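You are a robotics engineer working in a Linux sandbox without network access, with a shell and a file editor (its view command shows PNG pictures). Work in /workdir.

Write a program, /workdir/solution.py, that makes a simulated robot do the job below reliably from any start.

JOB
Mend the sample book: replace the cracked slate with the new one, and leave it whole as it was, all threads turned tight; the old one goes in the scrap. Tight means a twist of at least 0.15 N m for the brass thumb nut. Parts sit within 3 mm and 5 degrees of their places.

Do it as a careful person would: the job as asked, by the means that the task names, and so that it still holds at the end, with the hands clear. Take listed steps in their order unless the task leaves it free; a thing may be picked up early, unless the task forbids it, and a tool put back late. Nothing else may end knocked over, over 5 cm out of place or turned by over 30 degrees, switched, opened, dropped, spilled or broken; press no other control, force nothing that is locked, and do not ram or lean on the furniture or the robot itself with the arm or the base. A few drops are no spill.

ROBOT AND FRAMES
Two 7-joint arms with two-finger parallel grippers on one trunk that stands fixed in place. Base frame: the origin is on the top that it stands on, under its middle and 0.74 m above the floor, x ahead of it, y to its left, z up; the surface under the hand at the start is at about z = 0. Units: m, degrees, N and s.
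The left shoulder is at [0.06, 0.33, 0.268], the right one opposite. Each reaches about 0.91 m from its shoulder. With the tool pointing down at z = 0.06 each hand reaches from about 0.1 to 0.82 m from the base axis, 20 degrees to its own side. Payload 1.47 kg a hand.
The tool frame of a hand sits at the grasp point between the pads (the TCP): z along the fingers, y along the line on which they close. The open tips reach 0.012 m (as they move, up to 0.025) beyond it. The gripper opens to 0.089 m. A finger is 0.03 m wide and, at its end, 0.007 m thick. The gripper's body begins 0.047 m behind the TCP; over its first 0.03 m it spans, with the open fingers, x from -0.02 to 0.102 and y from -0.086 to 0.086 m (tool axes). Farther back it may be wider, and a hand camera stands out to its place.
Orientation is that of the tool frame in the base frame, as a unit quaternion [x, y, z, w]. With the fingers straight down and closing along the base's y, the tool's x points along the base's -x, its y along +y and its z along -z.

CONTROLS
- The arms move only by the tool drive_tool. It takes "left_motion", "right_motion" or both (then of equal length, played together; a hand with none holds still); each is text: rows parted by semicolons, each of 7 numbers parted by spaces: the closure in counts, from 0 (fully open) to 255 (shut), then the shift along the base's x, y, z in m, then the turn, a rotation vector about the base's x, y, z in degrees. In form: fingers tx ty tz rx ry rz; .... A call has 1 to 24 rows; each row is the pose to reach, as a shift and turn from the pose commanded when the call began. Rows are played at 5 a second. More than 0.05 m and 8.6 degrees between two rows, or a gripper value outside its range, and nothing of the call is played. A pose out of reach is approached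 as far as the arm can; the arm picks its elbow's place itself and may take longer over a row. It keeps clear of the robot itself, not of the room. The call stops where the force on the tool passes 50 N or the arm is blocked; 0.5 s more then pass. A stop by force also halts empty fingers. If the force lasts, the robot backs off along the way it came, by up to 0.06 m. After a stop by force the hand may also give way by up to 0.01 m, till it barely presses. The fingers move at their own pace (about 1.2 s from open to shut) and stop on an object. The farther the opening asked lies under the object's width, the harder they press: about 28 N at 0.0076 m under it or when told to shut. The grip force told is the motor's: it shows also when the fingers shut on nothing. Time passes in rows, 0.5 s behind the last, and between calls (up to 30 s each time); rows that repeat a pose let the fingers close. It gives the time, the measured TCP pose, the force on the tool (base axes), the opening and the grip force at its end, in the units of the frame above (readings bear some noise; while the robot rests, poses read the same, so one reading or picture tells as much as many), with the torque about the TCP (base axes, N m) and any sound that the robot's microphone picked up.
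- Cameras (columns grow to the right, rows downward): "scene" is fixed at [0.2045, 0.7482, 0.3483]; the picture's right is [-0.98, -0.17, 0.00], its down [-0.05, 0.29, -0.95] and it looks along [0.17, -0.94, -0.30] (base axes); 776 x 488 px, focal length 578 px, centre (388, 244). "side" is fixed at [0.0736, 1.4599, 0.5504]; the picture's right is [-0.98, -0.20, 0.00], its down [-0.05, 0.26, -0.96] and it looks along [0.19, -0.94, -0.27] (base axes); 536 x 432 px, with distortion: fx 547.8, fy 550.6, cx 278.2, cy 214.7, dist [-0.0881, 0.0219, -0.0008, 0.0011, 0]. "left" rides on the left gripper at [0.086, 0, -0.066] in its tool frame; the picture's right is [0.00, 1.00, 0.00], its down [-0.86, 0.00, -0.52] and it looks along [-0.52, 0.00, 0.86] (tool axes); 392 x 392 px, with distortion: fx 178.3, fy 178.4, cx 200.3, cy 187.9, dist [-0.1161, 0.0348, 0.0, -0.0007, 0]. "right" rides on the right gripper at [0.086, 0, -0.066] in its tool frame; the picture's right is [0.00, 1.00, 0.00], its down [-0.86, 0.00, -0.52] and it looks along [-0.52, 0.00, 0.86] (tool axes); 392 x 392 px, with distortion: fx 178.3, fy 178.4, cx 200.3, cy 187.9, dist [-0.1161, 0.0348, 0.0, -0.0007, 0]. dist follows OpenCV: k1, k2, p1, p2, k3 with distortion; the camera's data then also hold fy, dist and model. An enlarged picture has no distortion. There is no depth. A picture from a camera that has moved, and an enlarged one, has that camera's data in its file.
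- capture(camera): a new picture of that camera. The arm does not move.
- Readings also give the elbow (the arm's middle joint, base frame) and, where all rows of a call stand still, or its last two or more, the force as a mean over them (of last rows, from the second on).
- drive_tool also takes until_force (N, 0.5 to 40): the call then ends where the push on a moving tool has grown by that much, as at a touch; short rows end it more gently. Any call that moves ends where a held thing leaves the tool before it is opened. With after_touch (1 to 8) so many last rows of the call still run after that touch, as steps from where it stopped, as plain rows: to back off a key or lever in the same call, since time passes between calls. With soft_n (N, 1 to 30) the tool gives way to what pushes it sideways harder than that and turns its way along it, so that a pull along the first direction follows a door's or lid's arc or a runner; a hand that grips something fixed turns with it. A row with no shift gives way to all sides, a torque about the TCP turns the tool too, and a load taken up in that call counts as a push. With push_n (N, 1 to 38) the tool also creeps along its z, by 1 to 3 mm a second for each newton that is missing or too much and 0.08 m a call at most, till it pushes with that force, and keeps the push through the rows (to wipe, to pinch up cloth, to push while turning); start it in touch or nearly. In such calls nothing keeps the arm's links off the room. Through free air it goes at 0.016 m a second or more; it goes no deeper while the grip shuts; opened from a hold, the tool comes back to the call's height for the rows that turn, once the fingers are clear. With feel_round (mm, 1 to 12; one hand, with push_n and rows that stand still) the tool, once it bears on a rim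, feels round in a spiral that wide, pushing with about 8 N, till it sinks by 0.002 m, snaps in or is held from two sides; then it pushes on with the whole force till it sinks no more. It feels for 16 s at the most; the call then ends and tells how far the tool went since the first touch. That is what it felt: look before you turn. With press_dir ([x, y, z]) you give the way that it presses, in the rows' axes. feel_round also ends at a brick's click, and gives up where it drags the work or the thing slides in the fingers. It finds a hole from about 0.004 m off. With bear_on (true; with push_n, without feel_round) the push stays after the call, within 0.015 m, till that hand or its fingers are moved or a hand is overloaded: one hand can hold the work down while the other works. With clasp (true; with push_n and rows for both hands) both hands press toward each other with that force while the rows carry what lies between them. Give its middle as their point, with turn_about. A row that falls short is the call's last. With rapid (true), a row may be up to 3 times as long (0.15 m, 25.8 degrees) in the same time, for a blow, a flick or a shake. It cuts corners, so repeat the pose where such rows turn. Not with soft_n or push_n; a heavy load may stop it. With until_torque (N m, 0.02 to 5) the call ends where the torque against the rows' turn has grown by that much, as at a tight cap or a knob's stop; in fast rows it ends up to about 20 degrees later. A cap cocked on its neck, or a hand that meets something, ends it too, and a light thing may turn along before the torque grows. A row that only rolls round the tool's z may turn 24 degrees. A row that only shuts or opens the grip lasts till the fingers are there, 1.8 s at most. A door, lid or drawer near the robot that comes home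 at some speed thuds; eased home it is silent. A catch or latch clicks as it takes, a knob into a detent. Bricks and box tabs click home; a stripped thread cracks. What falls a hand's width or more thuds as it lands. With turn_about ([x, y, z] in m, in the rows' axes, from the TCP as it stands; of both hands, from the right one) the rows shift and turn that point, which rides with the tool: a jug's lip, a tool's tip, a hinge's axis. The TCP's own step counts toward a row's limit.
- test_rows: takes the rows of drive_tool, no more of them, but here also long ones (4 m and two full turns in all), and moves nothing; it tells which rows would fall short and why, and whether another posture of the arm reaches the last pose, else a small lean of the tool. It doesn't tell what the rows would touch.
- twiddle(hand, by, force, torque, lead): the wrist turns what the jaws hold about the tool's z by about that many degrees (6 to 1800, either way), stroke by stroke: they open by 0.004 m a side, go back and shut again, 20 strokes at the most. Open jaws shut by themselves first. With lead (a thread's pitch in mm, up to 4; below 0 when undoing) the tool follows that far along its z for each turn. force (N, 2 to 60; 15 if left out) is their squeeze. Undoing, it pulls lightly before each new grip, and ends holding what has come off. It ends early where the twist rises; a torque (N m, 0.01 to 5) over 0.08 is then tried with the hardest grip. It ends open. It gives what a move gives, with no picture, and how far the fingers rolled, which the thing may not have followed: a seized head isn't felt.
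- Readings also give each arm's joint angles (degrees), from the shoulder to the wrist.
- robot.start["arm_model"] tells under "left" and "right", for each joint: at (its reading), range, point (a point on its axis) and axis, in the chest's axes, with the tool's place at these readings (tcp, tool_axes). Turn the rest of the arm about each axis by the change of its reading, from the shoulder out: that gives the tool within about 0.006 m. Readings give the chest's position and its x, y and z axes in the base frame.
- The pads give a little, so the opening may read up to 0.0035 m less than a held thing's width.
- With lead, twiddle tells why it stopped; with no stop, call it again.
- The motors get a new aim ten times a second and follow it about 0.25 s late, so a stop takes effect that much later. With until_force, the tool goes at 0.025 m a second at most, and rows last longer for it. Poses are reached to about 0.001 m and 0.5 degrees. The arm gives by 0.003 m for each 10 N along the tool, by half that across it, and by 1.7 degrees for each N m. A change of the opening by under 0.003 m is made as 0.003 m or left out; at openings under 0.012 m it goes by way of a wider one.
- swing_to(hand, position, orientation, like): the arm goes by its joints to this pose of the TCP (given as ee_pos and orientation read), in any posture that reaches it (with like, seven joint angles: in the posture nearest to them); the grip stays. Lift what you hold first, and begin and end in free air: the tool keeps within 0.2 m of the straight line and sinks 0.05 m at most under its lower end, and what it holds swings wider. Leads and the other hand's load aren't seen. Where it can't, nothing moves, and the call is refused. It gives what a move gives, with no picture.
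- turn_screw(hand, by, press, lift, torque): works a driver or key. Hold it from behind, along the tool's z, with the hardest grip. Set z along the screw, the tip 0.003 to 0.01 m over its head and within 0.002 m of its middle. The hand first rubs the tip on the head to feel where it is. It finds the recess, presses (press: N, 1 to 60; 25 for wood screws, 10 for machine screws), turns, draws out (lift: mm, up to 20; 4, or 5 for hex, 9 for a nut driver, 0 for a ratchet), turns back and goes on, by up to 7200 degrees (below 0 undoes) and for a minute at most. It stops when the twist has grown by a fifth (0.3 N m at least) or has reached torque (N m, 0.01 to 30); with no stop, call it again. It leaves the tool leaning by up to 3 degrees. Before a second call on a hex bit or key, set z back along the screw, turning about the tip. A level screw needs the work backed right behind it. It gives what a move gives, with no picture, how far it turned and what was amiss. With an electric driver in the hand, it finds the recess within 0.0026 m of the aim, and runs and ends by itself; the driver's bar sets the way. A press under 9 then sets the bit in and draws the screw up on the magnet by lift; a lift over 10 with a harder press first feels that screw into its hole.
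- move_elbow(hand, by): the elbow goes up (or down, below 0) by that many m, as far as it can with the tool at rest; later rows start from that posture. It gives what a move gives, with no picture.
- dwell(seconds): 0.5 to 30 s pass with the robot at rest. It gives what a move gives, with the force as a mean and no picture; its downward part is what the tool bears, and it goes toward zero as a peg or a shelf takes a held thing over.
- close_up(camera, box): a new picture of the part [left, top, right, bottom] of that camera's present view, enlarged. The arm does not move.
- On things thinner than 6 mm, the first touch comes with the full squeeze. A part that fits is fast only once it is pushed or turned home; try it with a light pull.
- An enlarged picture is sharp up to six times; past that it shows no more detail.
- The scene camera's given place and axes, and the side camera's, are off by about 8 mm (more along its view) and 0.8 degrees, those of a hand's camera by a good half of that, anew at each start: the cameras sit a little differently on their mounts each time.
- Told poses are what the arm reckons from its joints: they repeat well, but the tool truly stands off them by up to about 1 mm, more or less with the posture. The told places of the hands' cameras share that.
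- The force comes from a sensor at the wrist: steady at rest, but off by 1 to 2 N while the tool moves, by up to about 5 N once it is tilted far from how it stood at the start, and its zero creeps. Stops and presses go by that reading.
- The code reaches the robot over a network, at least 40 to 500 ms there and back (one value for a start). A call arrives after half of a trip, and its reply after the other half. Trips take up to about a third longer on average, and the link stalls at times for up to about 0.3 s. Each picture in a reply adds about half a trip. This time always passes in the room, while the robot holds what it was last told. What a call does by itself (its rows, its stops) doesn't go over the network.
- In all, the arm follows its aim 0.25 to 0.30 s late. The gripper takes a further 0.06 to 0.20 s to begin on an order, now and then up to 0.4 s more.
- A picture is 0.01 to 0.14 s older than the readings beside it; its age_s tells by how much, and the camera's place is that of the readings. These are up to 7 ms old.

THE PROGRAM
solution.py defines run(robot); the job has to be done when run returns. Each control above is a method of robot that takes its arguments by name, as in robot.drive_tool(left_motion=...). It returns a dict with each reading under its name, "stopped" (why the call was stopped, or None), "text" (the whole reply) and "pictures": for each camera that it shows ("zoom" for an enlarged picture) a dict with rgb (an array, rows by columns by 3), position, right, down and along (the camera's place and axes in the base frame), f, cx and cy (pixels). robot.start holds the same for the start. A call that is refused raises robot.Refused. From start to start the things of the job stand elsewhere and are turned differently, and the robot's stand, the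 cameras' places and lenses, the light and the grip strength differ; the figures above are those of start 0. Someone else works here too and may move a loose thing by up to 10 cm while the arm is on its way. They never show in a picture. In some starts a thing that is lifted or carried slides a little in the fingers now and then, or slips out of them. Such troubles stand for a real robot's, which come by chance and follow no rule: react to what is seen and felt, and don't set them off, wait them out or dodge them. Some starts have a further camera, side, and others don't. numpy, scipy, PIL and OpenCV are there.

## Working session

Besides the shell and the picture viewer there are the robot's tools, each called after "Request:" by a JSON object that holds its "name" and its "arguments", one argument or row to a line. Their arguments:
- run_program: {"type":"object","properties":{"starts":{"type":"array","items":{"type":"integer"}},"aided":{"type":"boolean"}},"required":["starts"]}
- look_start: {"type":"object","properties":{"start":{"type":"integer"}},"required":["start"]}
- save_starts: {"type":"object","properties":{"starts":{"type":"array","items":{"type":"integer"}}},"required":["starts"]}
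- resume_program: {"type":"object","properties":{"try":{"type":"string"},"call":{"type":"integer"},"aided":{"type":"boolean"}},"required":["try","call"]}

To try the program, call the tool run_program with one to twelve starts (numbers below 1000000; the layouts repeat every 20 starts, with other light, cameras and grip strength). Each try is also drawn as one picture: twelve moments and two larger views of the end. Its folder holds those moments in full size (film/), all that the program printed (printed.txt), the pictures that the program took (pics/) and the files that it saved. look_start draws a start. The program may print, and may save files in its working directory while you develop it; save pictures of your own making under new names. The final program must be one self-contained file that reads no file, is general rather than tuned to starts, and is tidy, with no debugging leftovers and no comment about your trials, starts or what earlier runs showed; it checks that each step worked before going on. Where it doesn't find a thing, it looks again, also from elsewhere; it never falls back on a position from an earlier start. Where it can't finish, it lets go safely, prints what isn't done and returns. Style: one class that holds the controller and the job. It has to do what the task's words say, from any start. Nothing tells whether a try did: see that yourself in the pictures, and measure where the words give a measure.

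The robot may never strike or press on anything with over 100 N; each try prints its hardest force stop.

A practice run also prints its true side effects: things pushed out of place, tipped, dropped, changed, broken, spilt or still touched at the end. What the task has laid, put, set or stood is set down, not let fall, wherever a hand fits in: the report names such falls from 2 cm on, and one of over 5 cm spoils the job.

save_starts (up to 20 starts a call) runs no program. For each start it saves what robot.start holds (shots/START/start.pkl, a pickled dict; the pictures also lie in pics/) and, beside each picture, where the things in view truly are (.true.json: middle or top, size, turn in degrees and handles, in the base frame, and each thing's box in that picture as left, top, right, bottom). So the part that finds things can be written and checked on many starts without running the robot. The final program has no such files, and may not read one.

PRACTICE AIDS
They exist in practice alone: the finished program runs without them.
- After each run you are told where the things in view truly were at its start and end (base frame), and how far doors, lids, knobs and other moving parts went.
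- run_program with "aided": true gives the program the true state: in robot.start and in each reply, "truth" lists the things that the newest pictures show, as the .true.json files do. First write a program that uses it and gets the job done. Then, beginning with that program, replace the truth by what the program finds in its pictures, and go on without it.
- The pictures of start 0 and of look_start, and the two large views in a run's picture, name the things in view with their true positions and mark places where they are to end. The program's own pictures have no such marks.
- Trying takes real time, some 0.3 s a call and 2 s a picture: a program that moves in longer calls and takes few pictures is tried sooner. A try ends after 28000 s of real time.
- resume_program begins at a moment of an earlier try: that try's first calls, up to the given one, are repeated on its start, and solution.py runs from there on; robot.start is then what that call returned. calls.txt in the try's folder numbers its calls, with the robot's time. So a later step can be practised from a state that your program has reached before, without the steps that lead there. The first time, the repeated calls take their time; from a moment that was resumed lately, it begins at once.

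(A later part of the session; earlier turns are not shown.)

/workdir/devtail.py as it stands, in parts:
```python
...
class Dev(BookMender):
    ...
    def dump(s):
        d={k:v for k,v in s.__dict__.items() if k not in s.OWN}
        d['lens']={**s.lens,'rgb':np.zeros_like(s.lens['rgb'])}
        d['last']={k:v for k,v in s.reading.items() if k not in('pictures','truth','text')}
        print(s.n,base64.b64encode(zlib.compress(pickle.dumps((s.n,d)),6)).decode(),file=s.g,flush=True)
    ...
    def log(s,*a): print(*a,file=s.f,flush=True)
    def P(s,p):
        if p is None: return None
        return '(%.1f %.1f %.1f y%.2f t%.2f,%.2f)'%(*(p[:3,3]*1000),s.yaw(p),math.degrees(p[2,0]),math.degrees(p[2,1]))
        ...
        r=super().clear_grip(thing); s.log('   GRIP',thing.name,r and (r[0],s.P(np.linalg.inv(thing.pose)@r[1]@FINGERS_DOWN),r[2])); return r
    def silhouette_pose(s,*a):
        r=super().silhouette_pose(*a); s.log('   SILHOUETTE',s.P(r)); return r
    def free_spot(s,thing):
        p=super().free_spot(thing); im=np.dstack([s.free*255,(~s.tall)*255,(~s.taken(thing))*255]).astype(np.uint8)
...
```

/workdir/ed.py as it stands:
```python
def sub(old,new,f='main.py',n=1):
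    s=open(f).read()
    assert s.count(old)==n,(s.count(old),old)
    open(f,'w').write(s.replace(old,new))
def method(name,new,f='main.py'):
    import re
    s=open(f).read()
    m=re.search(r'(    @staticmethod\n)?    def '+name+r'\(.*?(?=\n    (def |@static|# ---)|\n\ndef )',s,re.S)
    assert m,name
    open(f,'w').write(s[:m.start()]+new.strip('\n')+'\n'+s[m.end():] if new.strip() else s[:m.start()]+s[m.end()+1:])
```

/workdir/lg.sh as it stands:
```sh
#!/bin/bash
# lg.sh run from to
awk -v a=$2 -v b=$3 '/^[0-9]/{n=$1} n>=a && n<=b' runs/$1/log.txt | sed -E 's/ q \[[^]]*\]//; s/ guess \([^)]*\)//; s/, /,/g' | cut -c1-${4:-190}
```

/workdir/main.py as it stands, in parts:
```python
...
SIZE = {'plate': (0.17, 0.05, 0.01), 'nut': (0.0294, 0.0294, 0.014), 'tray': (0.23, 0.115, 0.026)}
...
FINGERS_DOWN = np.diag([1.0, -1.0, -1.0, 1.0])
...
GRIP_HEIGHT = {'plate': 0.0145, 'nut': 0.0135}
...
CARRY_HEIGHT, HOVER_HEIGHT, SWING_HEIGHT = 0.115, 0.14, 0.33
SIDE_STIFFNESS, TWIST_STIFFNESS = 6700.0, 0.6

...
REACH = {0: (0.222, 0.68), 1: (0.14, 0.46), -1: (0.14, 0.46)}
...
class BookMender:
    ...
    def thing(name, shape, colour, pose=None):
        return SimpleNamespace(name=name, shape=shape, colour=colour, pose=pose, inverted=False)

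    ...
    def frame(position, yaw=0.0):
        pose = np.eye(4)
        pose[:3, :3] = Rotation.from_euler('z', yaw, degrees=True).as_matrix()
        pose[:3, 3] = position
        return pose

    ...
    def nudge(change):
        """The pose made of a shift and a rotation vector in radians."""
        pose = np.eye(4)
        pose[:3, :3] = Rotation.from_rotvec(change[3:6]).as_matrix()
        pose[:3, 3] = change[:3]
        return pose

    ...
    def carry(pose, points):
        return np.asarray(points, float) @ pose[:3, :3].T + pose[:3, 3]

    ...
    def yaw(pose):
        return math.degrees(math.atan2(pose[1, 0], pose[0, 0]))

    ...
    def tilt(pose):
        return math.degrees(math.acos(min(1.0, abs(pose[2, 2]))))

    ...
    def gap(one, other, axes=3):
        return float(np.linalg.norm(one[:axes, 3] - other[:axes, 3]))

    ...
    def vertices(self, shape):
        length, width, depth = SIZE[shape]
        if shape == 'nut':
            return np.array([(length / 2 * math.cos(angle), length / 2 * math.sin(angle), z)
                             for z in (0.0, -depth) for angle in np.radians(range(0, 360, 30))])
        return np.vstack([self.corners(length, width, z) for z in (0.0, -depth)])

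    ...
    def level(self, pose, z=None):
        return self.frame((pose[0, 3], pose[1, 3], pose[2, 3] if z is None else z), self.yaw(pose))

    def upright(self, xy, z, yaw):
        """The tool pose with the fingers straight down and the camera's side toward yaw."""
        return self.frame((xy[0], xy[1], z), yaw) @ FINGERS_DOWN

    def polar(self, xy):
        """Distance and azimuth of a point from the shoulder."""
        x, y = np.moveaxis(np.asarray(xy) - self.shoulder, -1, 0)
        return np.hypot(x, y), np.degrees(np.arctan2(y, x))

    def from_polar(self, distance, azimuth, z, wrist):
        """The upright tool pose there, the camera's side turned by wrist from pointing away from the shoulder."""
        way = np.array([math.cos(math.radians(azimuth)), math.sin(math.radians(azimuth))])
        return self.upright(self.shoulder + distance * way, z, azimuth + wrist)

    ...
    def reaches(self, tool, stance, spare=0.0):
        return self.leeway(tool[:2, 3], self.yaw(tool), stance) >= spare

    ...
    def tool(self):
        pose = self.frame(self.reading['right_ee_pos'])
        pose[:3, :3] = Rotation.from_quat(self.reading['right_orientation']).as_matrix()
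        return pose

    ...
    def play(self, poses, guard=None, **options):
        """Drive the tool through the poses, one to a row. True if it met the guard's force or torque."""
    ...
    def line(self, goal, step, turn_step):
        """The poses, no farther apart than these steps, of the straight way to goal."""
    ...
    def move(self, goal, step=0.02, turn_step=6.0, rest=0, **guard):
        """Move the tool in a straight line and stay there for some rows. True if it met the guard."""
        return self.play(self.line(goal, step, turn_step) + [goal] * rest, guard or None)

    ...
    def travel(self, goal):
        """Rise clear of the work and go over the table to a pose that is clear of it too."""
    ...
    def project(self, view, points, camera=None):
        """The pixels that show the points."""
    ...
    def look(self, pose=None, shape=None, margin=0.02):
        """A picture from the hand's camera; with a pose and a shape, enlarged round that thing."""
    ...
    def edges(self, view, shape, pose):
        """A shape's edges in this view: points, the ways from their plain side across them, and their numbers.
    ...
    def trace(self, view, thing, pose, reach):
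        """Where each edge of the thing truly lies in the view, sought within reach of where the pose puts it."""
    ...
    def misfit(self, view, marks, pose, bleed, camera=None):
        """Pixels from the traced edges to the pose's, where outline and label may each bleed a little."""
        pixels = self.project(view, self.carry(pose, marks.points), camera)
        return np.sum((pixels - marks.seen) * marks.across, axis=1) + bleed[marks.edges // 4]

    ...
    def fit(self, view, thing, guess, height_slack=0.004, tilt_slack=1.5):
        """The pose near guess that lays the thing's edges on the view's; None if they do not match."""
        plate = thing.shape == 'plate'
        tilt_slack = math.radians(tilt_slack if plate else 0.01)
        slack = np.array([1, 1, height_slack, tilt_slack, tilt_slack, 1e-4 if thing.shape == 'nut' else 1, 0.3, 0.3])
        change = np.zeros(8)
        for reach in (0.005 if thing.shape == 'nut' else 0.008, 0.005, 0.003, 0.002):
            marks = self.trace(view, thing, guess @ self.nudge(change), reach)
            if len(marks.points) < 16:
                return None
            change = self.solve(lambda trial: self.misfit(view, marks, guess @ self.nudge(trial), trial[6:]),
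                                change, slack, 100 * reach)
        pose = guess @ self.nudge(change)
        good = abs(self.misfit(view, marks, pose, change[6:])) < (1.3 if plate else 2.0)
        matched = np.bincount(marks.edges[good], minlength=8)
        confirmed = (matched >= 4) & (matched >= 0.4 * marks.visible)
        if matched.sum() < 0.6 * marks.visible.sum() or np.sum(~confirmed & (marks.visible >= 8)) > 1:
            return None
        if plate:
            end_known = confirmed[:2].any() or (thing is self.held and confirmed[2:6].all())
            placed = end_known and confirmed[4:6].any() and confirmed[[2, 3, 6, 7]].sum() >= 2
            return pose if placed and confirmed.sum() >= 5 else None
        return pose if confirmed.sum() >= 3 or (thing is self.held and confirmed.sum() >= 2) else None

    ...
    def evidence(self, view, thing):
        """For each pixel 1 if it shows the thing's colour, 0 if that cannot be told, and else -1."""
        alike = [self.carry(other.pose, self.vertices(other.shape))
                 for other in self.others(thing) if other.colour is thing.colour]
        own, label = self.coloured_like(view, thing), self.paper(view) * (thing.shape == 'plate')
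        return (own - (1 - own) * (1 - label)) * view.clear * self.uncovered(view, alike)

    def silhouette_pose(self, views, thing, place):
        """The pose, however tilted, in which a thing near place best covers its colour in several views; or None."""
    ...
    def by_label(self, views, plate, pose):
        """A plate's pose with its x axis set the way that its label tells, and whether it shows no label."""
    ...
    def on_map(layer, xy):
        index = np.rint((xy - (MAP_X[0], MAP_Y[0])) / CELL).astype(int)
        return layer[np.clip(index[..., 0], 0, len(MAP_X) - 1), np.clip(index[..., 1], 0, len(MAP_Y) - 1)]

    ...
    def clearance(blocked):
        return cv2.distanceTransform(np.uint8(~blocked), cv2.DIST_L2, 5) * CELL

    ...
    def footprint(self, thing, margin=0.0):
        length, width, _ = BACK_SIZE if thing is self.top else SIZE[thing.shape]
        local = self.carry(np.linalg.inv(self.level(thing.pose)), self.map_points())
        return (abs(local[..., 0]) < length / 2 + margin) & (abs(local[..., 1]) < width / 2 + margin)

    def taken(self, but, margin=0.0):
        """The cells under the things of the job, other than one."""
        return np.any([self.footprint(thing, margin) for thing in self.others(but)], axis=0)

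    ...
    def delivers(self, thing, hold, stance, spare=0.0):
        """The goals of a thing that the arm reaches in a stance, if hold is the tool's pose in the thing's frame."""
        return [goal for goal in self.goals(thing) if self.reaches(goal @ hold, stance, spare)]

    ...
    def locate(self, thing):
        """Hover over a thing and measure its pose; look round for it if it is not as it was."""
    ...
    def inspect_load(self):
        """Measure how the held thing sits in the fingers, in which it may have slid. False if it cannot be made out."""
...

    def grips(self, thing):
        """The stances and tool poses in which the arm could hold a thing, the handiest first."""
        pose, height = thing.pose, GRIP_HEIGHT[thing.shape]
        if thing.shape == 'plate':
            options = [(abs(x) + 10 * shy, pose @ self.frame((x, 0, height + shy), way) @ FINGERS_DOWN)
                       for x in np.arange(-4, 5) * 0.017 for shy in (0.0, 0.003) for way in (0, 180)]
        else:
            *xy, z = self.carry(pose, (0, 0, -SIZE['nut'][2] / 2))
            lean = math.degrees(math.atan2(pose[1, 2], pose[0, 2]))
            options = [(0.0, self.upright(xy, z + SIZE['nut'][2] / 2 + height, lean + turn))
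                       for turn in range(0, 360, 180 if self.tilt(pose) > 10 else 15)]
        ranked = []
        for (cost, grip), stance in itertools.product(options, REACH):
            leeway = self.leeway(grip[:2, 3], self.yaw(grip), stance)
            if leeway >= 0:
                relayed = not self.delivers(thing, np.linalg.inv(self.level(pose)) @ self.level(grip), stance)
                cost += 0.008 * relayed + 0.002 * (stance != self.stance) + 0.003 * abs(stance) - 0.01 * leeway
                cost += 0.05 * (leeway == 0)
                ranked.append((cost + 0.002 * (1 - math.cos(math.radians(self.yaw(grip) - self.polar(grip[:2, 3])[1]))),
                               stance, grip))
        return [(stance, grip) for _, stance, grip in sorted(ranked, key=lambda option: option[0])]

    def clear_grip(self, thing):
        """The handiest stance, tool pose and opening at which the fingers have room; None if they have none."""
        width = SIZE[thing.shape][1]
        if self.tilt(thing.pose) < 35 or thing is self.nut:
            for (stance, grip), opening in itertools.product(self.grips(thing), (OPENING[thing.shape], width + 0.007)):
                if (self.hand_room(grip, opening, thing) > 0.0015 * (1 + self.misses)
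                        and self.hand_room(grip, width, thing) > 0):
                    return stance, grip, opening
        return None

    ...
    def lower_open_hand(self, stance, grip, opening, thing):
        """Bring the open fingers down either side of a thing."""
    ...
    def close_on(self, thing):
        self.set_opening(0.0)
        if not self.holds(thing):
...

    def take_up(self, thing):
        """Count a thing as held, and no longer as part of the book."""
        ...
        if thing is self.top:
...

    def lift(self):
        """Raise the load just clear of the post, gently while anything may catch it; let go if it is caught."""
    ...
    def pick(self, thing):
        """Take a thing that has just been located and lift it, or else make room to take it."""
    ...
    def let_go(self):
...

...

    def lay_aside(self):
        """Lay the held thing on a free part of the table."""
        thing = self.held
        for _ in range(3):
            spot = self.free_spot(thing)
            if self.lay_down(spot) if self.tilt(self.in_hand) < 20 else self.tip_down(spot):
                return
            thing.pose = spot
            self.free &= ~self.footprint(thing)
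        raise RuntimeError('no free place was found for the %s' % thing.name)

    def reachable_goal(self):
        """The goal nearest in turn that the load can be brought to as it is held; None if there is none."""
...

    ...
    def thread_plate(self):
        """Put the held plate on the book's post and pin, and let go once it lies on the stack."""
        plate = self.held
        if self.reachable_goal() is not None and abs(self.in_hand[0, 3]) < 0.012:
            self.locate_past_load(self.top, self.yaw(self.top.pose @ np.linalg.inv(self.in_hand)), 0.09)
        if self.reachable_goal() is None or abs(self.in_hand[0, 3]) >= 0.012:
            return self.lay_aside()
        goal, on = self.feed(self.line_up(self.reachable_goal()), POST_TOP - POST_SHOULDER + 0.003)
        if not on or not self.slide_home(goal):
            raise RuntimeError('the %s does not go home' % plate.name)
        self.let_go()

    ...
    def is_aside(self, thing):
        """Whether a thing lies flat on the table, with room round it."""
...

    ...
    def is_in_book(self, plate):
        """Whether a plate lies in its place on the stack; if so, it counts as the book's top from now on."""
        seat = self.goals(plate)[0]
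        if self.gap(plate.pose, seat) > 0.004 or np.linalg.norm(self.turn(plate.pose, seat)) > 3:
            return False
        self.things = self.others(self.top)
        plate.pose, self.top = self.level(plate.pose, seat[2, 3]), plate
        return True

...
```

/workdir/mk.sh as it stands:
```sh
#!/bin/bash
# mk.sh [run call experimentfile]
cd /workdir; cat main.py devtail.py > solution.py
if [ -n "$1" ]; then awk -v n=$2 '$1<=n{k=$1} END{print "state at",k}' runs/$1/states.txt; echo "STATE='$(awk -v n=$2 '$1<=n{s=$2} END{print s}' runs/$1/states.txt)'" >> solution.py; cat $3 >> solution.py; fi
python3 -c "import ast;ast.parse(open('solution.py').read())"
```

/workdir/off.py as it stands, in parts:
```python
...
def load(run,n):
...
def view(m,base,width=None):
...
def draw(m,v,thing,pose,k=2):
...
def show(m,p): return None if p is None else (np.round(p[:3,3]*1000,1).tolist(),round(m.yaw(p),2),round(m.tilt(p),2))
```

```bash
cd /workdir && ls runs/024_start17/pics | grep zoom.png | tr '\n' ' ' | cut -c1-900; echo; ls runs/022_start4/pics | grep zoom.png | tr '\n' ' ' | cut -c600-1500
```

```text
006_zoom.png 008_zoom.png 009_zoom.png 017_zoom.png 020_zoom.png 022_zoom.png 025_zoom.png 027_zoom.png 131_zoom.png 140_zoom.png 142_zoom.png 143_zoom.png 152_zoom.png 160_zoom.png 162_zoom.png 163_zoom.png 171_zoom.png 179_zoom.png 181_zoom.png 182_zoom.png 190_zoom.png 192_zoom.png 200_zoom.png 203_zoom.png 204_zoom.png 206_zoom.png 218_zoom.png 220_zoom.png 222_zoom.png 231_zoom.png 234_zoom.png 235_zoom.png 246_zoom.png 248_zoom.png 249_zoom.png 276_zoom.png 278_zoom.png 287_zoom.png 289_zoom.png 317_zoom.png 319_zoom.png 327_zoom.png 329_zoom.png 354_zoom.png 356_zoom.png 365_zoom.png 367_zoom.png 381_zoom.png 449_zoom.png 

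51_zoom.png 353_zoom.png 362_zoom.png 370_zoom.png 372_zoom.png 374_zoom.png 383_zoom.png 391_zoom.png 393_zoom.png 395_zoom.png 404_zoom.png 412_zoom.png 414_zoom.png 416_zoom.png 425_zoom.png 433_zoom.png 435_zoom.png 437_zoom.png 446_zoom.png 454_zoom.png 456_zoom.png 458_zoom.png 466_zoom.png 475_zoom.png 477_zoom.png 479_zoom.png 487_zoom.png 496_zoom.png 498_zoom.png 500_zoom.png 508_zoom.png 516_zoom.png 520_zoom.png 526_zoom.png 528_zoom.png 531_zoom.png 535_zoom.png 537_zoom.png 541_zoom.png 543_zoom.png 545_zoom.png 548_zoom.png 553_zoom.png 555_zoom.png 558_zoom.png 561_zoom.png 563_zoom.png 564_zoom.png 573_zoom.png 576_zoom.png 578_zoom.png 579_zoom.png 588_zoom.png 592_zoom.png 594_zoom.png 595_zoom.png 604_zoom.png 607_zoom.png 609_zoom.png 610_zoom.png 620_zoom.png 623_zoom.png 625_zoom.png 626_zoom.png 
```

```bash
cd /workdir && cat >> off.py <<'E'
def pic(run,call):
    calls=[int(l.split()[0]) for l in open(f'runs/{run}/calls.txt') if l.split()[-1]=='close_up']
    zs=sorted(glob.glob(f'runs/{run}/pics/*_zoom.png'),key=lambda p:int(p.split('/')[-1].split('_')[0]))
    return zs[calls.index(call)][:-4]
def at(run,call):
    m=load(run,call-1)
    for t in m.things+[m.top]:
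        if not hasattr(t,'inverted'): t.inverted=False
    return m,view(m,pic(run,call))
def wire(m,v,shape,pose,k=1,col=(0,255,0)):
    im=np.uint8(v.rgb[...,::-1]).copy()
    if pose is not None:
        p=m.project(v,m.carry(pose,m.vertices(shape))); n=len(p)//2
        for a in range(n):
            for i,j,c in((a,(a+1)%n,col),(a,a+n,(0,0,255))): cv2.line(im,tuple(np.int32(p[i]*16)),tuple(np.int32(p[j]*16)),c,1,cv2.LINE_AA,4)
    return im
E
cat > t1.py <<'E'
from off import *
for c in(183,185):
    m,v=at('024_start17',c); m.look=lambda *a,**k:v
    t=time.time(); print(m.inspect_load(),show(m,FINGERS_DOWN@m.in_hand),time.time()-t)
m=load('022_start4',9999)
for t in m.things: print(t.name,show(m,t.pose))
m.held=None
ims=[]
for ids in((526,528,531),(541,543,545),(548,553,555)):
    vs=[view(m,f'runs/022_start4/pics/{i}_zoom',0.0888) for i in ids]
    ims.append(np.hstack([cv2.resize(np.uint8(v.rgb[...,::-1]),(300,300)) for v in vs]))
cv2.imwrite('v/a.png',np.vstack(ims))
E
python3 t1.py
```

```text
False ([0.5, 0.0, -14.8], -179.79, 0.26) 1.187927007675171
False ([0.5, 0.0, -14.8], -179.79, 0.26) 0.9337739944458008
cover ([-3.2, -171.4, 10.0], -0.22, 0.0)
new slate ([334.1, 40.7, 48.4], 74.35, 13.73)
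scrap tray ([324.5, 61.5, 26.0], 77.32, 0.0)
thumb nut ([180.2, -8.4, 14.0], -0.0, 0.0)
sample ([187.7, -441.5, 10.0], -129.75, 0.0)
cracked slate ([325.4, 61.1, 13.8], -102.59, 0.0)
sample ([192.2, -189.0, 36.0], -92.52, 0.0)
```

View /workdir/v/a.png

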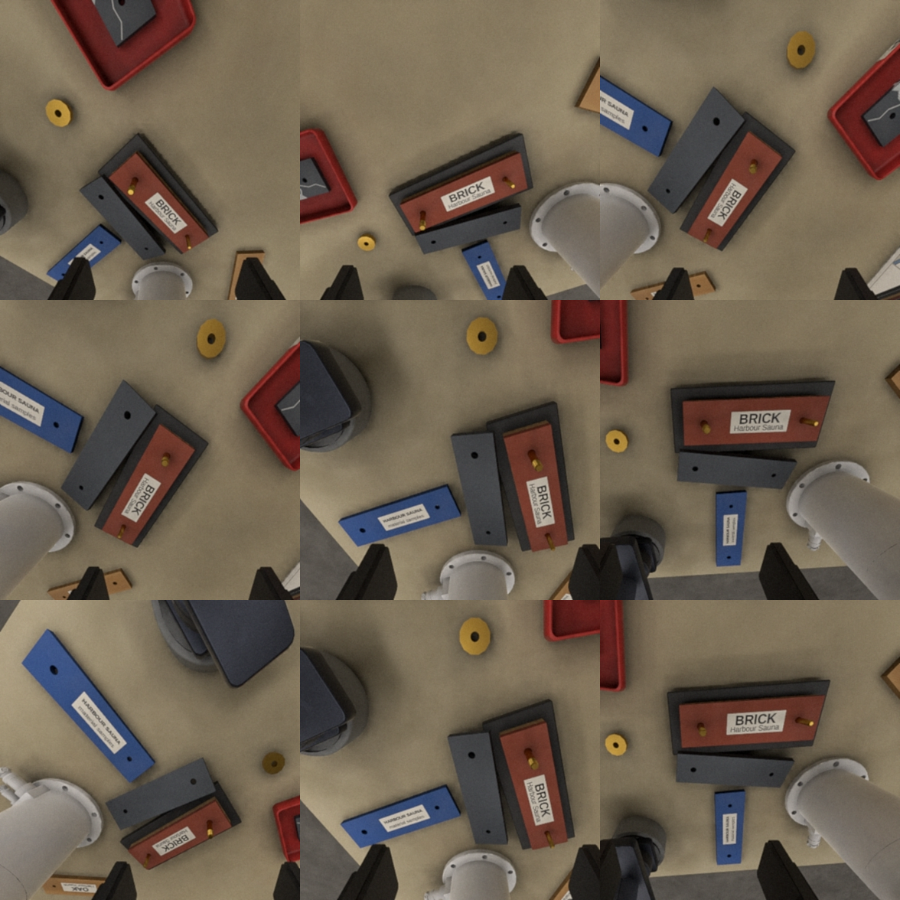

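```bash
cd /workdir && cat > t1.py <<'E'
from off import *
m=load('022_start4',9999); m.held=None
ims=[]
for ids in((541,543,545),):
    vs=[view(m,f'runs/022_start4/pics/{i}_zoom',0.0888) for i in ids]
    t=time.time(); p=m.silhouette_pose(vs,m.new_slate,m.top.pose); print(show(m,p),time.time()-t)
    if p is not None: print(m.by_label(vs,m.new_slate,p)[1])
    ims.append(np.hstack([cv2.resize(wire(m,v,'plate',p),(300,300)) for v in vs]))
    ims.append(np.hstack([cv2.resize(np.uint8(127+127*m.evidence(v,m.new_slate))[...,None].repeat(3,2),(300,300)) for v in vs]))
row=[]
for c in(183,185):
    m,v=at('024_start17',c)
    g=m.tool()@m.frame((-0.058,0,0))@m.in_hand
    row.append(cv2.resize(draw(m,v,m.held,g),(450,450)))
ims.append(np.hstack(row))
cv2.imwrite('v/a.png',np.vstack(ims))
E
python3 t1.py; grep "new slate" runs/022_start4/log.txt | grep truth | tail -1 | cut -c90-
```

```text
([119.7, -174.3, 19.8], 79.37, 24.29) 1.3491406440734863
True
t6.77,-11.62) truth [0.124, -0.174, 0.014] -101.0 166
```

View /workdir/v/a.png

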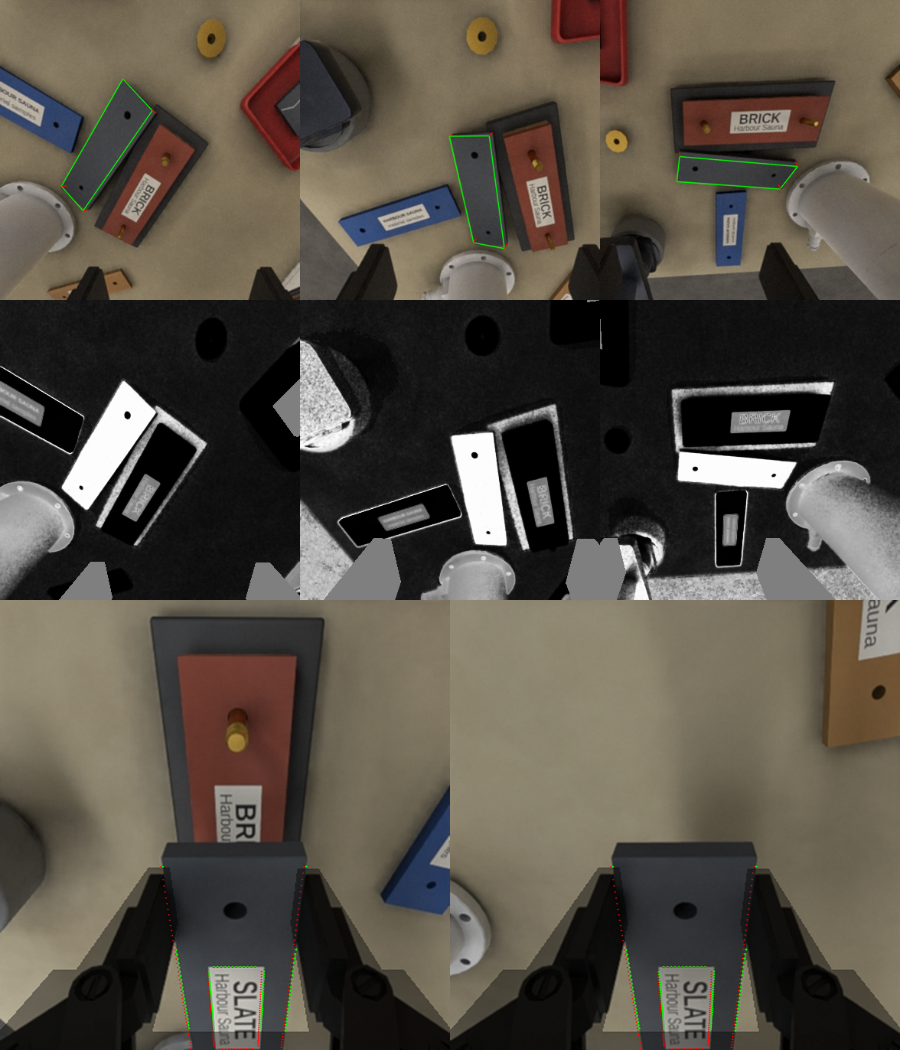

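```bash
cd /workdir && cat > e.py <<'E'
from ed import *
sub("(thing is self.held and confirmed[2:6].all())","(thing is self.held and confirmed[2:4].all())")
sub('''SIDE_STIFFNESS, TWIST''','''END_GRIP, PAD_MIDDLE = 0.051, 0.019
SIDE_STIFFNESS, TWIST''')
method('grips','''
    def grips(self, thing):
        """The stances and tool poses in which the arm could hold a thing, the handiest first.

        A plate is best held by its middle; one that has to be turned over, by the end on the camera's side.
        """
        pose, height = thing.pose, GRIP_HEIGHT[thing.shape]
        to_turn = thing.inverted and thing is not self.cracked_slate and self.is_aside(thing)
        if thing.shape == 'plate':
            options = [(abs(x - END_GRIP * to_turn) + 10 * shy,
                        pose @ self.frame((0, 0, 0), way) @ self.frame((x, 0, height + shy)) @ FINGERS_DOWN)
                       for x in np.arange(-4, 5) * END_GRIP / 3 for shy in (0.0, 0.003) for way in (0, 180)]
        else:
            *xy, z = self.carry(pose, (0, 0, -SIZE['nut'][2] / 2))
            lean = math.degrees(math.atan2(pose[1, 2], pose[0, 2]))
            options = [(0.0, self.upright(xy, z + SIZE['nut'][2] / 2 + height, lean + turn))
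                       for turn in range(0, 360, 180 if self.tilt(pose) > 10 else 15)]
        ranked = []
        for (cost, grip), stance in itertools.product(options, REACH):
            leeway = self.leeway(grip[:2, 3], self.yaw(grip), stance)
            hold = np.linalg.inv(self.level(pose)) @ self.level(grip)
            if leeway >= 0:
                relayed = stance != 0 if thing.inverted else not self.delivers(thing, hold, stance)
                cost += 0.008 * relayed + 0.002 * (stance != self.stance) + 0.003 * abs(stance) - 0.01 * leeway
                cost += 0.05 * (leeway == 0)
                ranked.append((cost + 0.002 * (1 - math.cos(math.radians(self.yaw(grip) - self.polar(grip[:2, 3])[1]))),
                               stance, grip))
        return [(stance, grip) for _, stance, grip in sorted(ranked, key=lambda option: option[0])]
''')
sub('''    def lay_aside(self):
''','''    def turning_place(self):
        """The distance and azimuth at which there is most room to stand the held plate on end."""
        room = self.clearance(~self.free | self.taken(self.held))
        headroom = self.clearance(self.tall | self.footprint(self.top))

        def space(place):
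            tool = self.from_polar(*place, 0.0, 0.0)
            way = self.carry(tool, np.linspace((0.03, 0, 0), (-0.33, 0, 0), 25))[:, :2]
            return min(self.on_map(room, way[:15]).min() - 0.045, self.on_map(headroom, way).min() - 0.07, 0.04)

        place = max(itertools.product((0.47, 0.52, 0.57), sorted(range(-75, 50, 5), key=abs)), key=space)
        if space(place) < 0:
            raise RuntimeError('there is no room to turn the %s over' % self.held.name)
        return place

    def turn_over(self):
        """Stand the plate that is held by one end on its other end, and lay it over, pivoting between the pads."""
        lever = SIZE['plate'][0] / 2 - self.in_hand[0, 3]
        place = self.turning_place()

        def held_at(rise, pitch, radius):
            """The tool pitched so, its pads at this angle and radius from the plate's foot."""
            reach, height = radius * math.cos(math.radians(rise)), radius * math.sin(math.radians(rise))
            pads = self.from_polar(place[0] - reach, place[1], height + SIZE['plate'][2] / 2 * (1 - rise / 90), 0.0)
            return pads @ self.nudge(np.radians([0, 0, 0, 0, pitch, 0])) @ self.frame((0, 0, -PAD_MIDDLE))

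        self.travel(held_at(90, 0, lever + 0.025))
        self.play([held_at(90, pitch, lever + 0.025) for pitch in (*range(5, 95, 5), 90, 90)])
        self.move(held_at(90, 90, lever - 0.02), step=0.002, until_force=5.0)
        lever = self.tool()[2, 3] - 0.002
        self.play([held_at(angle, angle, lever) for angle in range(88, 8, -2)])
        self.move(held_at(0, 0, lever), step=0.002, until_force=8.0)
        self.in_hand, self.held.inverted = self.frame((0, 0, 0), 180) @ self.in_hand, False
        self.let_go()

    def lay_aside(self):
''')
sub('''        plate = self.held
        if self.reachable_goal() is not None and abs''','''        plate = self.held
        if plate.inverted:
            by_end = abs(self.in_hand[0, 3] + END_GRIP) < 0.005
            return self.turn_over() if by_end and not self.stance else self.lay_aside()
        if self.reachable_goal() is not None and abs''')
sub("if self.gap(plate.pose, seat) > 0.004 or np.linalg.norm(self.turn(plate.pose, seat)) > 3:","if plate.inverted or self.gap(plate.pose, seat) > 0.004 or np.linalg.norm(self.turn(plate.pose, seat)) > 3:")
sub("if self.tilt(thing.pose) < 35 or thing is self.nut:","if self.tilt(thing.pose) < 50 or thing is self.nut:")
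E
python3 e.py; cat > t1.py <<'E'
from off import *
for c in(183,185):
    m,v=at('024_start17',c); m.look=lambda *a,**k:v
    t=time.time(); print(m.inspect_load(),show(m,FINGERS_DOWN@m.in_hand),time.time()-t)
E
python3 t1.py; python3 - <<'E'
import json,pickle
print(json.load(open('/workdir/shots/0/pics/000_scene.true.json')).__repr__()[:700])
E
grep -n "FEED\|GRIP" runs/024_start11/log.txt | head -20 | cut -c1-80; cut -d' ' -f1 runs/024_start11/states.txt | tr '\n' ' '
```

```text
True ([-29.2, -0.6, -14.7], -179.17, 1.92) 0.6231117248535156
True ([-56.8, -0.9, -14.4], -179.66, 0.0) 0.6934154033660889
{'time_s': 0.0, 'things': [{'name': 'sample book back', 'centre': [0.387, -0.143, 0.039], 'size': [0.2, 0.08, 0.078], 'yaw': -132.0, 'tilt': 0, 'foot_top_z': [0.0, 0.078], 'box': [311, 230, 435, 294]}, {'name': 'cork sample', 'centre': [0.387, -0.143, 0.021], 'size': [0.17, 0.05, 0.01], 'yaw': -132.0, 'tilt': 0, 'foot_top_z': [0.016, 0.026], 'box': [323, 253, 423, 281]}, {'name': 'brick sample', 'centre': [0.387, -0.143, 0.031], 'size': [0.17, 0.05, 0.01], 'yaw': -132.0, 'tilt': 0, 'foot_top_z': [0.026, 0.036], 'box': [323, 248, 423, 275]}, {'name': 'new slate', 'centre': [0.276, -0.373, 0.005], 'size': [0.17, 0.05, 0.01], 'yaw': 157.0, 'tilt': 0, 'foot_top_z': [0.0, 0.01], 'box': [413, 224,
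145:   GRIP cover (0, '(0.0 0.0 14.5 y180.00 t0.00,0.00)', 0.066)
173:   GRIP sample (0, '(0.0 0.0 14.5 y180.00 t0.00,0.00)', 0.066)
203:   GRIP cracked slate (0, '(-0.0 0.0 14.5 y180.00 t0.00,0.00)', 0.066)
238:   GRIP new slate (0, '(-0.0 0.0 14.5 y180.00 t0.00,0.00)', 0.066)
256:   FEED (267.2 -83.1 61.3 y131.08 t0.00,0.00) 0.018
290:   GRIP sample (0, '(0.0 -0.0 14.5 y0.00 t0.00,0.00)', 0.066)
306:   FEED (267.0 -83.0 70.6 y-49.11 t0.00,0.00) 0.018
338:   GRIP cover (0, '(0.0 0.0 14.5 y180.00 t0.00,0.00)', 0.066)
354:   FEED (267.3 -82.8 80.8 y131.09 t0.00,0.00) 0.018
387:   GRIP thumb nut (0, '(-0.0 0.0 13.5 y-54.18 t0.00,0.00)', 0.044)
404:   FEED (228.3 -37.8 101.9 y134.98 t0.00,0.00) 0.003
3 4 5 6 8 10 12 14 16 18 20 111 119 121 122 130 137 139 140 147 156 159 160 167 169 176 179 180 182 192 194 195 219 222 230 232 233 256 258 266 268 269 293 295 304 306 307 319 383 384 
```

```bash
cd /workdir && cat > t1.py <<'E'
from off import *
m,v=at('024_start17',183); m.look=lambda *a,**k:v
m.inspect_load(); p=m.tool()@m.in_hand
k=m.trace(v,m.held,p,0.002); good=abs(m.misfit(v,k,p,np.zeros(2)))<1.3
print(k.visible,np.bincount(k.edges[good],minlength=8))
cv2.imwrite('v/a.png',draw(m,v,m.held,p,1))
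E
python3 t1.py
```

```text
[ 0  0 31 34 12 12 35 35] [ 0  0 21 25  6  3 22 22]
```

View /workdir/v/a.png

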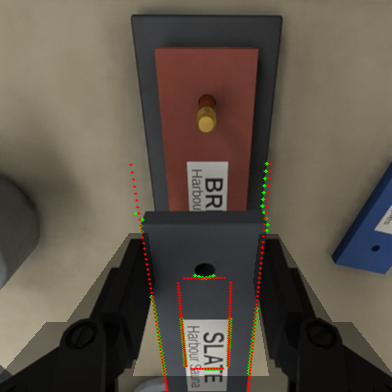

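```bash
cd /workdir && cat > e.py <<'E'
from ed import *
sub('''        if matched.sum() < 0.6 * marks.visible.sum() or''','''        share = matched.sum() / marks.visible.sum()
        if share < 0.6 or''')
sub("(thing is self.held and confirmed[2:4].all())","(thing is self.held and (confirmed[2:6].all() or share > 0.8))")
sub('''    def silhouette_pose(s,*a):
        r=super().silhouette_pose(*a); s.log('   SILHOUETTE',s.P(r)); return r
''','''    def tr(s,thing):
        t=s.T.get(s.NAMES.get(thing.name,'oak sample'))
        return ('truth %s %s %s'%(t['centre'],t['yaw'],t['tilt'])) if t else ''
    def silhouette_pose(s,views,thing,place):
        r=super().silhouette_pose(views,thing,place)
        s.log('   SILHOUETTE',thing.name,s.P(None if r is None else r@s.frame((0,0,-SIZE[thing.shape][2]/2))),None if r is None else round(s.tilt(r)),s.tr(thing))
        ims=[]
        for v in views:
            im=np.uint8(v.rgb[...,::-1]).copy()
            if r is not None:
                p=s.project(v,s.carry(r,s.vertices(thing.shape))); n=len(p)//2
                for a in range(n):
                    for i,j,c in((a,(a+1)%n,(0,255,0)),(a,a+n,(0,0,255))): cv2.line(im,tuple(np.int32(p[i]*16)),tuple(np.int32(p[j]*16)),c,1,cv2.LINE_AA,4)
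            ims.append(cv2.resize(im,(392,392)))
        cv2.imwrite('sil%03d.jpg'%s.n,np.hstack(ims)); return r
    def by_label(s,*a):
        r=super().by_label(*a); s.log('   LABEL',s.P(r[0]),'inverted',r[1]); return r
    def turning_place(s):
        s.dump(); r=super().turning_place(); s.log('   TURNING',r); return r
    def drag_free(s,thing):
        s.dump(); s.log('   DRAG',thing.name,s.P(thing.pose)); return super().drag_free(thing)
''',f='devtail.py')
E
python3 e.py; cat > t1.py <<'E'
from off import *
for c in(183,185):
    m,v=at('024_start17',c); m.look=lambda *a,**k:v
    t=time.time(); print(m.inspect_load(),show(m,FINGERS_DOWN@m.in_hand),time.time()-t)
E
python3 t1.py; ./lg.sh 024_start11 178 195 130 | grep -v fit
cat > x1.py <<'E'
def experiment(d):
    for t in d.things: t.inverted=False
    s=d.new_slate
    d.locate(s)
    for k in range(2):
        s.inverted=True
        d.pick(s)
        d.log('INHAND',d.P(d.in_hand))
        d.turn_over()
        d.look(); 
        d.locate(s); print('inverted',s.inverted,d.P(s.pose),d.tr(s))
E
./mk.sh 024_start11 179 x1.py
```

```text
True ([-56.6, -0.9, -14.3], -179.66, 0.0) 0.8311247825622559
True ([-56.8, -0.9, -14.4], -179.66, 0.0) 0.7972457408905029
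178 371s set_opening<search (443.4 84.2 139.9 y90.65 t0.16,-0.32) F [0.7,0.2,-0.3] M [-0.03,0.11,0.01] w88.3 
179 374s travel<examine (441.7 83.1 219.8 y47.03 t0.03,0.51) F [0.7,0.2,0.0] M [-0.03,0.09,0.0] w88.3 
180 PIC examine<search
181 PIC examine<search
   NOTE scrap tray (441.1 84.1 26.0 y90.88 t0.00,0.00) moved 1.3
182 379s travel<locate (356.5 -277.4 140.1 y16.55 t0.34,0.05) F [0.7,0.2,0.0] M [-0.02,0.09,0.01] w88.3 
183 PIC locate<step
   NOTE new slate (358.8 -280.5 10.0 y-162.64 t-0.00,0.00) moved 3.5
   GRIP new slate (0,'(-0.0 0.0 14.5 y180.00 t0.00,0.00)',0.066)
184 382s travel<lower_open_hand (358.4 -281.0 139.8 y17.14 t0.21,0.15) F [0.5,0.3,-0.1] M [-0.04,0.07,0.01] w88.3 
185 383s set_opening<lower_open_hand (358.4 -280.9 139.8 y17.14 t0.34,0.05) F [0.6,0.3,-0.1] M [-0.05,0.09,0.01] w66.4 
186 385s lower_open_hand<pick (358.6 -280.7 49.6 y17.49 t-0.13,0.10) F [0.5,0.2,-0.2] M [-0.02,0.07,0.01] w66.4 
187 387s lower_open_hand<pick (358.9 -281.0 24.7 y17.49 t-0.02,0.11) F [0.6,0.0,-0.2] M [0.0,0.08,0.0] w66.4 
188 390s set_opening<close_on (358.9 -280.9 24.8 y17.49 t0.10,0.13) F [0.7,0.0,0.4] M [0.08,-0.03,0.0] w50.0 
189 391s pick<step (358.4 -281.0 26.3 y17.49 t-0.02,0.11) F [0.7,0.1,-0.5] M [-0.01,0.09,0.0] w50.0 
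190 392s lift<pick (359.2 -280.8 36.3 y17.49 t0.10,0.13) F [0.7,0.1,-2.5] M [0.0,0.11,0.01] w50.0 
191 394s rise<lift (358.5 -281.2 115.3 y17.49 t0.10,0.13) F [0.3,0.3,-2.4] M [-0.05,0.05,0.01] w50.0 
192 400s travel<locate_past_load (215.6 -161.4 114.5 y131.23 t-0.01,0.26) F [0.6,0.3,-2.7] M [-0.03,0.09,0.02] w50.0 
193 PIC locate_past_load<thread_plate
   NOTE sample (267.6 -83.6 36.0 y-49.05 t-0.00,0.00) moved 0.2
194 402s travel<line_up (268.3 -83.2 115.1 y131.23 t-0.01,0.26) F [0.8,0.1,-2.5] M [-0.02,0.11,0.01] w50.0 
195 PIC inspect_load<inspect_load
   in hand True (-0.7 -0.0 -15.3 y179.87 t0.00,0.00)
   FEED (267.2 -83.1 61.3 y131.08 t0.00,0.00) 0.018
state at 179
```

Request:
{"name": "resume_program", "arguments": {
  "try": "024_start11",
  "call": 179,
  "aided": true
}}

```text
start 11: the program ran to its end; ended at 494 s after 54 calls; force stops 0; side effects: none; picture: runs/027_start11/film.png
truly, at the start (base frame, m): sample book back middle [0.267, -0.083, 0.039], turned -49.0 degrees; cork sample middle [0.267, -0.083, 0.021], turned -49.0 degrees; brick sample middle [0.267, -0.083, 0.031], turned -49.0 degrees; new slate middle [0.359, -0.281, 0.005], turned -163.0 degrees; oak sample middle [0.267, -0.083, 0.051], turned -49.0 degrees; sample book cover middle [0.267, -0.083, 0.061], turned -49.0 degrees; brass thumb nut middle [0.227, -0.038, 0.073], turned -49.0 degrees; cracked slate middle [0.267, -0.083, 0.041], turned -49.0 degrees; scrap top [0.441, 0.083, 0.004], turned -89.0 degrees; scrap tray middle [0.441, 0.083, 0.013], turned -89.0 degrees; sample book leaflet middle [0.621, 0.015, 0.133], turned -89.0 degrees
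truly, at the end (base frame, m): sample book back middle [0.267, -0.084, 0.039], turned -49.0 degrees; cork sample middle [0.267, -0.084, 0.021], turned -49.0 degrees; brick sample middle [0.267, -0.084, 0.031], turned -49.0 degrees; new slate middle [0.374, -0.444, 0.005], turned 160.0 degrees; oak sample middle [0.52, -0.312, 0.005], turned -80.0 degrees; sample book cover middle [0.269, 0.141, 0.005], turned -50.0 degrees; brass thumb nut middle [0.172, 0.079, 0.007], turned 175.0 degrees; cracked slate middle [0.444, 0.085, 0.009], turned -89.0 degrees; scrap top [0.441, 0.083, 0.004], turned -89.0 degrees; tape measure middle [0.68, -0.65, 0.033], turned -115.0 degrees
inverted False (377.7 -445.9 10.0 y160.01 t0.00,0.00) truth [0.377, -0.446, 0.005] 160.0 0
inverted False (374.2 -444.1 10.0 y159.95 t0.00,0.00) truth [0.374, -0.444, 0.005] 160.0 0
calls 233 time 492.1
```

```bash
cd /workdir && grep -v "fit" runs/027_start11/log.txt | sed -E 's/, /,/g' | cut -c1-200 | sed -n '4,24p'
```

```text
   GRIP new slate (0,'(-51.0 0.0 14.5 y180.00 t0.00,0.00)',0.066)
182 380s travel<lower_open_hand (407.8 -265.4 140.3 y17.25 t-0.05,0.34) F [0.7,0.0,0.0] M [-0.01,0.1,0.01] w88.3 q [57,-21,-46,147,-20,50,9] 
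183 382s set_opening<lower_open_hand (407.3 -265.4 140.2 y17.25 t-0.05,0.34) F [0.6,0.2,-0.2] M [-0.01,0.07,0.01] w66.4 q [57,-21,-46,148,-20,50,9] 
184 384s lower_open_hand<pick (407.4 -265.0 49.5 y17.25 t-0.07,0.45) F [0.7,0.3,-0.2] M [-0.06,0.1,0.01] w66.4 q [63,-2,-53,153,-3,28,-4] 
185 386s lower_open_hand<pick (407.0 -265.2 24.1 y17.25 t-0.05,0.34) F [0.8,0.0,-0.1] M [0.0,0.12,0.0] w66.4 q [62,6,-50,153,11,23,-15] 
186 388s set_opening<close_on (406.9 -265.3 24.1 y17.25 t0.06,0.36) F [0.7,0.2,0.4] M [0.04,-0.07,0.01] w50.0 q [62,6,-50,153,11,23,-15] 
187 390s pick<experiment (406.8 -265.5 25.6 y17.36 t0.19,0.26) F [0.9,0.2,-2.1] M [0.01,0.01,0.0] w50.0 q [63,6,-50,153,10,23,-14] 
188 391s lift<pick (407.7 -264.9 37.0 y17.25 t0.10,0.13) F [0.8,0.2,-2.4] M [0.02,0.01,0.0] w50.0 q [63,2,-52,153,4,25,-10] 
189 393s rise<lift (407.1 -265.9 114.3 y17.25 t-0.02,0.11) F [0.7,0.2,-2.7] M [0.01,-0.02,0.01] w50.0 q [60,-18,-51,150,-20,44,9] 
INHAND (-50.6 0.1 14.0 y179.86 t-0.06,0.36)
   TURNING (0.52,-20)
190 394s rise<travel (407.0 -265.4 140.4 y17.25 t0.10,0.13) F [0.6,0.3,-2.3] M [0.01,-0.01,0.02] w50.0 q [58,-22,-48,148,-22,50,10] 
191 397s travel<turn_over (549.2 -507.8 180.1 y-20.04 t-0.05,0.36) F [0.7,0.2,-2.4] M [-0.06,-0.01,0.0] w50.0 q [36,24,-64,109,24,62,-17] 
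192 402s turn_over<experiment (530.9 -500.8 160.1 y3.81 t57.29,0.14) F [0.3,-0.1,-2.1] M [0.02,0.04,-0.03] w50.0 q [108,-69,-127,148,-17,-94,-53] 
193 406s turn_over<experiment (530.7 -500.7 135.5 y143.29 t57.30,0.05) F [0.2,-0.2,-0.1] M [0.03,0.0,-0.02] w50.0 q [108,-75,-130,145,-22,-95,-55] {'stopped': "stopped in row 16 (right hand): the forc
194 412s turn_over<experiment (443.4 -470.0 106.1 y-19.88 t38.24,-0.06) F [1.2,0.1,-0.1] M [0.01,0.12,-0.01] w50.0 q [83,-41,-87,163,54,-51,-62] 
195 417s turn_over<experiment (422.5 -462.7 46.6 y-20.25 t9.70,-0.22) F [0.7,0.1,-2.2] M [-0.06,0.01,0.0] w50.0 q [103,-47,-102,132,108,-51,-113] 
196 420s turn_over<experiment (424.4 -463.1 25.1 y-20.04 t0.09,-0.13) F [0.6,0.3,0.6] M [-0.2,-0.06,0.0] w50.0 q [110,-57,-108,120,113,-60,-122] 
197 422s set_opening<let_go (423.2 -462.7 24.2 y-20.15 t-0.36,-0.05) F [1.0,0.3,0.3] M [-0.04,0.12,0.0] w65.7 q [110,-57,-108,120,114,-61,-122] 
198 423s let_go<turn_over (423.4 -462.9 48.8 y-20.15 t-0.36,-0.05) F [0.9,0.2,-0.2] M [-0.03,0.12,0.01] w65.7 q [108,-55,-105,119,117,-62,-124] 
199 425s rise<let_go (423.0 -463.2 140.2 y-20.15 t-0.36,-0.05) F [0.9,0.2,-0.3] M [-0.03,0.11,0.0] w65.7 q [104,-51,-94,114,126,-72,-130] 
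```

View /workdir/runs/027_start11/film.png

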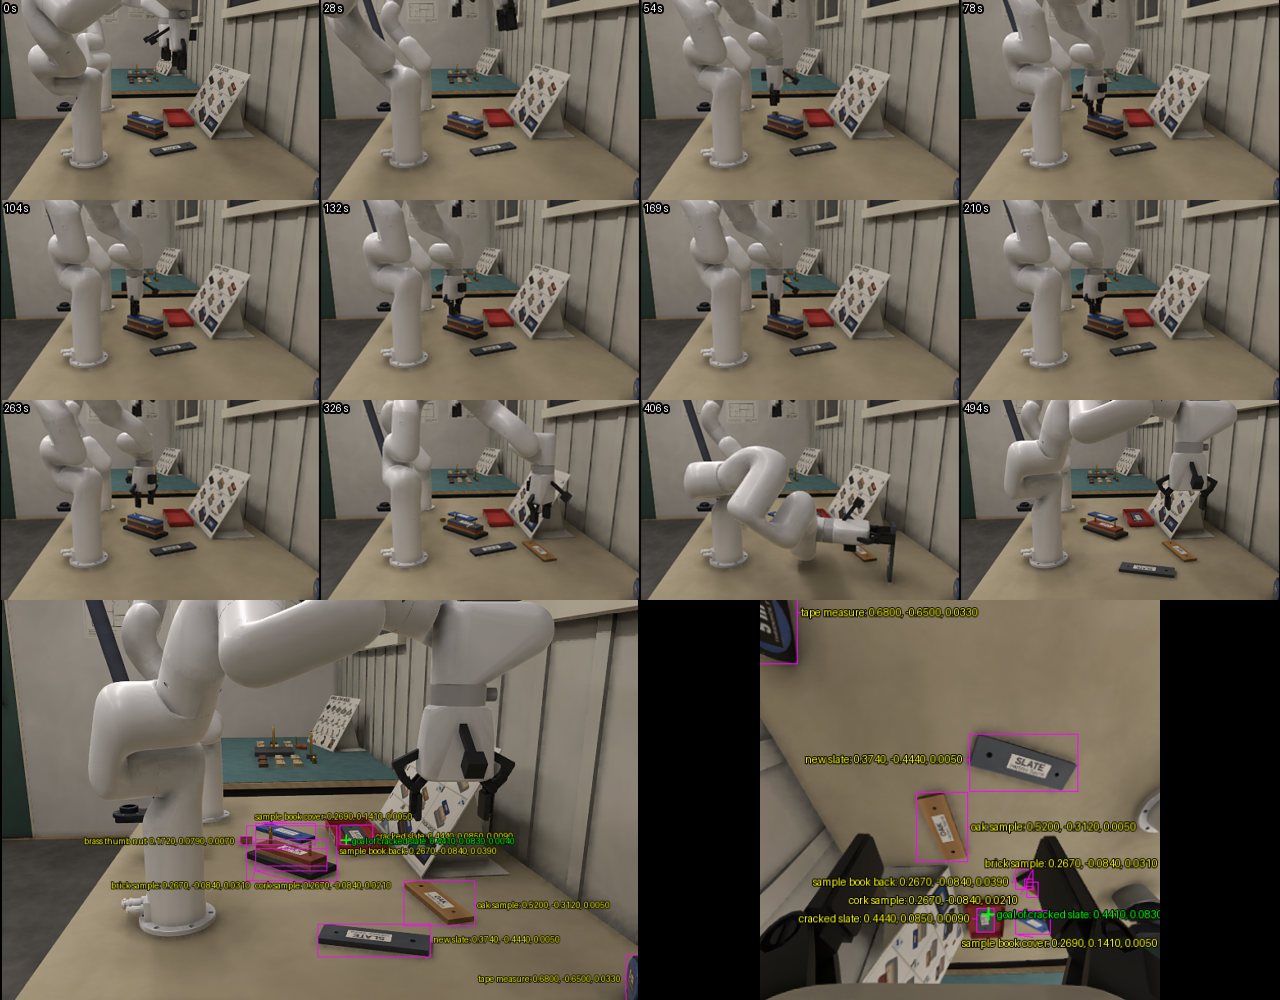

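```bash
cd /workdir && cat > x1.py <<'E'
def experiment(d):
    for t in d.things: t.inverted=False
    s=d.new_slate
    d.locate(s)
    grip=[g for g in (s.pose@d.frame((0,0,0),w)@d.frame((-0.06,0,0.0145))@FINGERS_DOWN for w in(0,180)) if d.reaches(g,0)][0]
    d.lower_open_hand(0,grip,0.066,s); d.close_on(s); d.take_up(s); d.lift()
    lever=0.085+d.in_hand[0,3]
    def held_at(r,z,pitch): return d.from_polar(r,-35,z,0.0)@d.nudge(np.radians([0,0,0,0,-pitch,0]))@d.frame((0,0,-PAD_MIDDLE))
    def test(poses):
        rows=['%d %.5f %.5f %.5f %.3f %.3f %.3f'%(d.closure,*(p[:3,3]-d.aim[:3,3]),*d.turn(d.aim,p)) for p in poses]
        r=d.robot.test_rows(right_motion=';'.join(rows)); return r['text'].replace('\n',' ')[:200]
    d.travel(held_at(0.3,0.17,0))
    for r in(0.24,0.28,0.32,0.36):
        print(r,test([held_at(r,0.17,p) for p in range(0,120,10)]))
    r=0.28
    d.play([held_at(r,0.17,p) for p in(*range(5,80,5),75,75)])
    z=lever*math.sin(math.radians(75))+0.0013
    d.move(held_at(r,z+0.004,75),step=0.005,rest=3)
    for dz in(0,-0.001,-0.002): d.move(held_at(r,z+dz,75),rest=4)
    L=lever-0.002; foot=r+L*math.cos(math.radians(75))
    for b in(76,77,78,80,83,86,90,95,100,110,120):
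        d.play([held_at(foot-L*math.cos(math.radians(b)),L*math.sin(math.radians(b))+0.005*abs(math.cos(math.radians(b))),75)]*5) if b<=100 else None
    d.look()
E
./mk.sh 024_start11 179 x1.py
```

```text
state at 179
```

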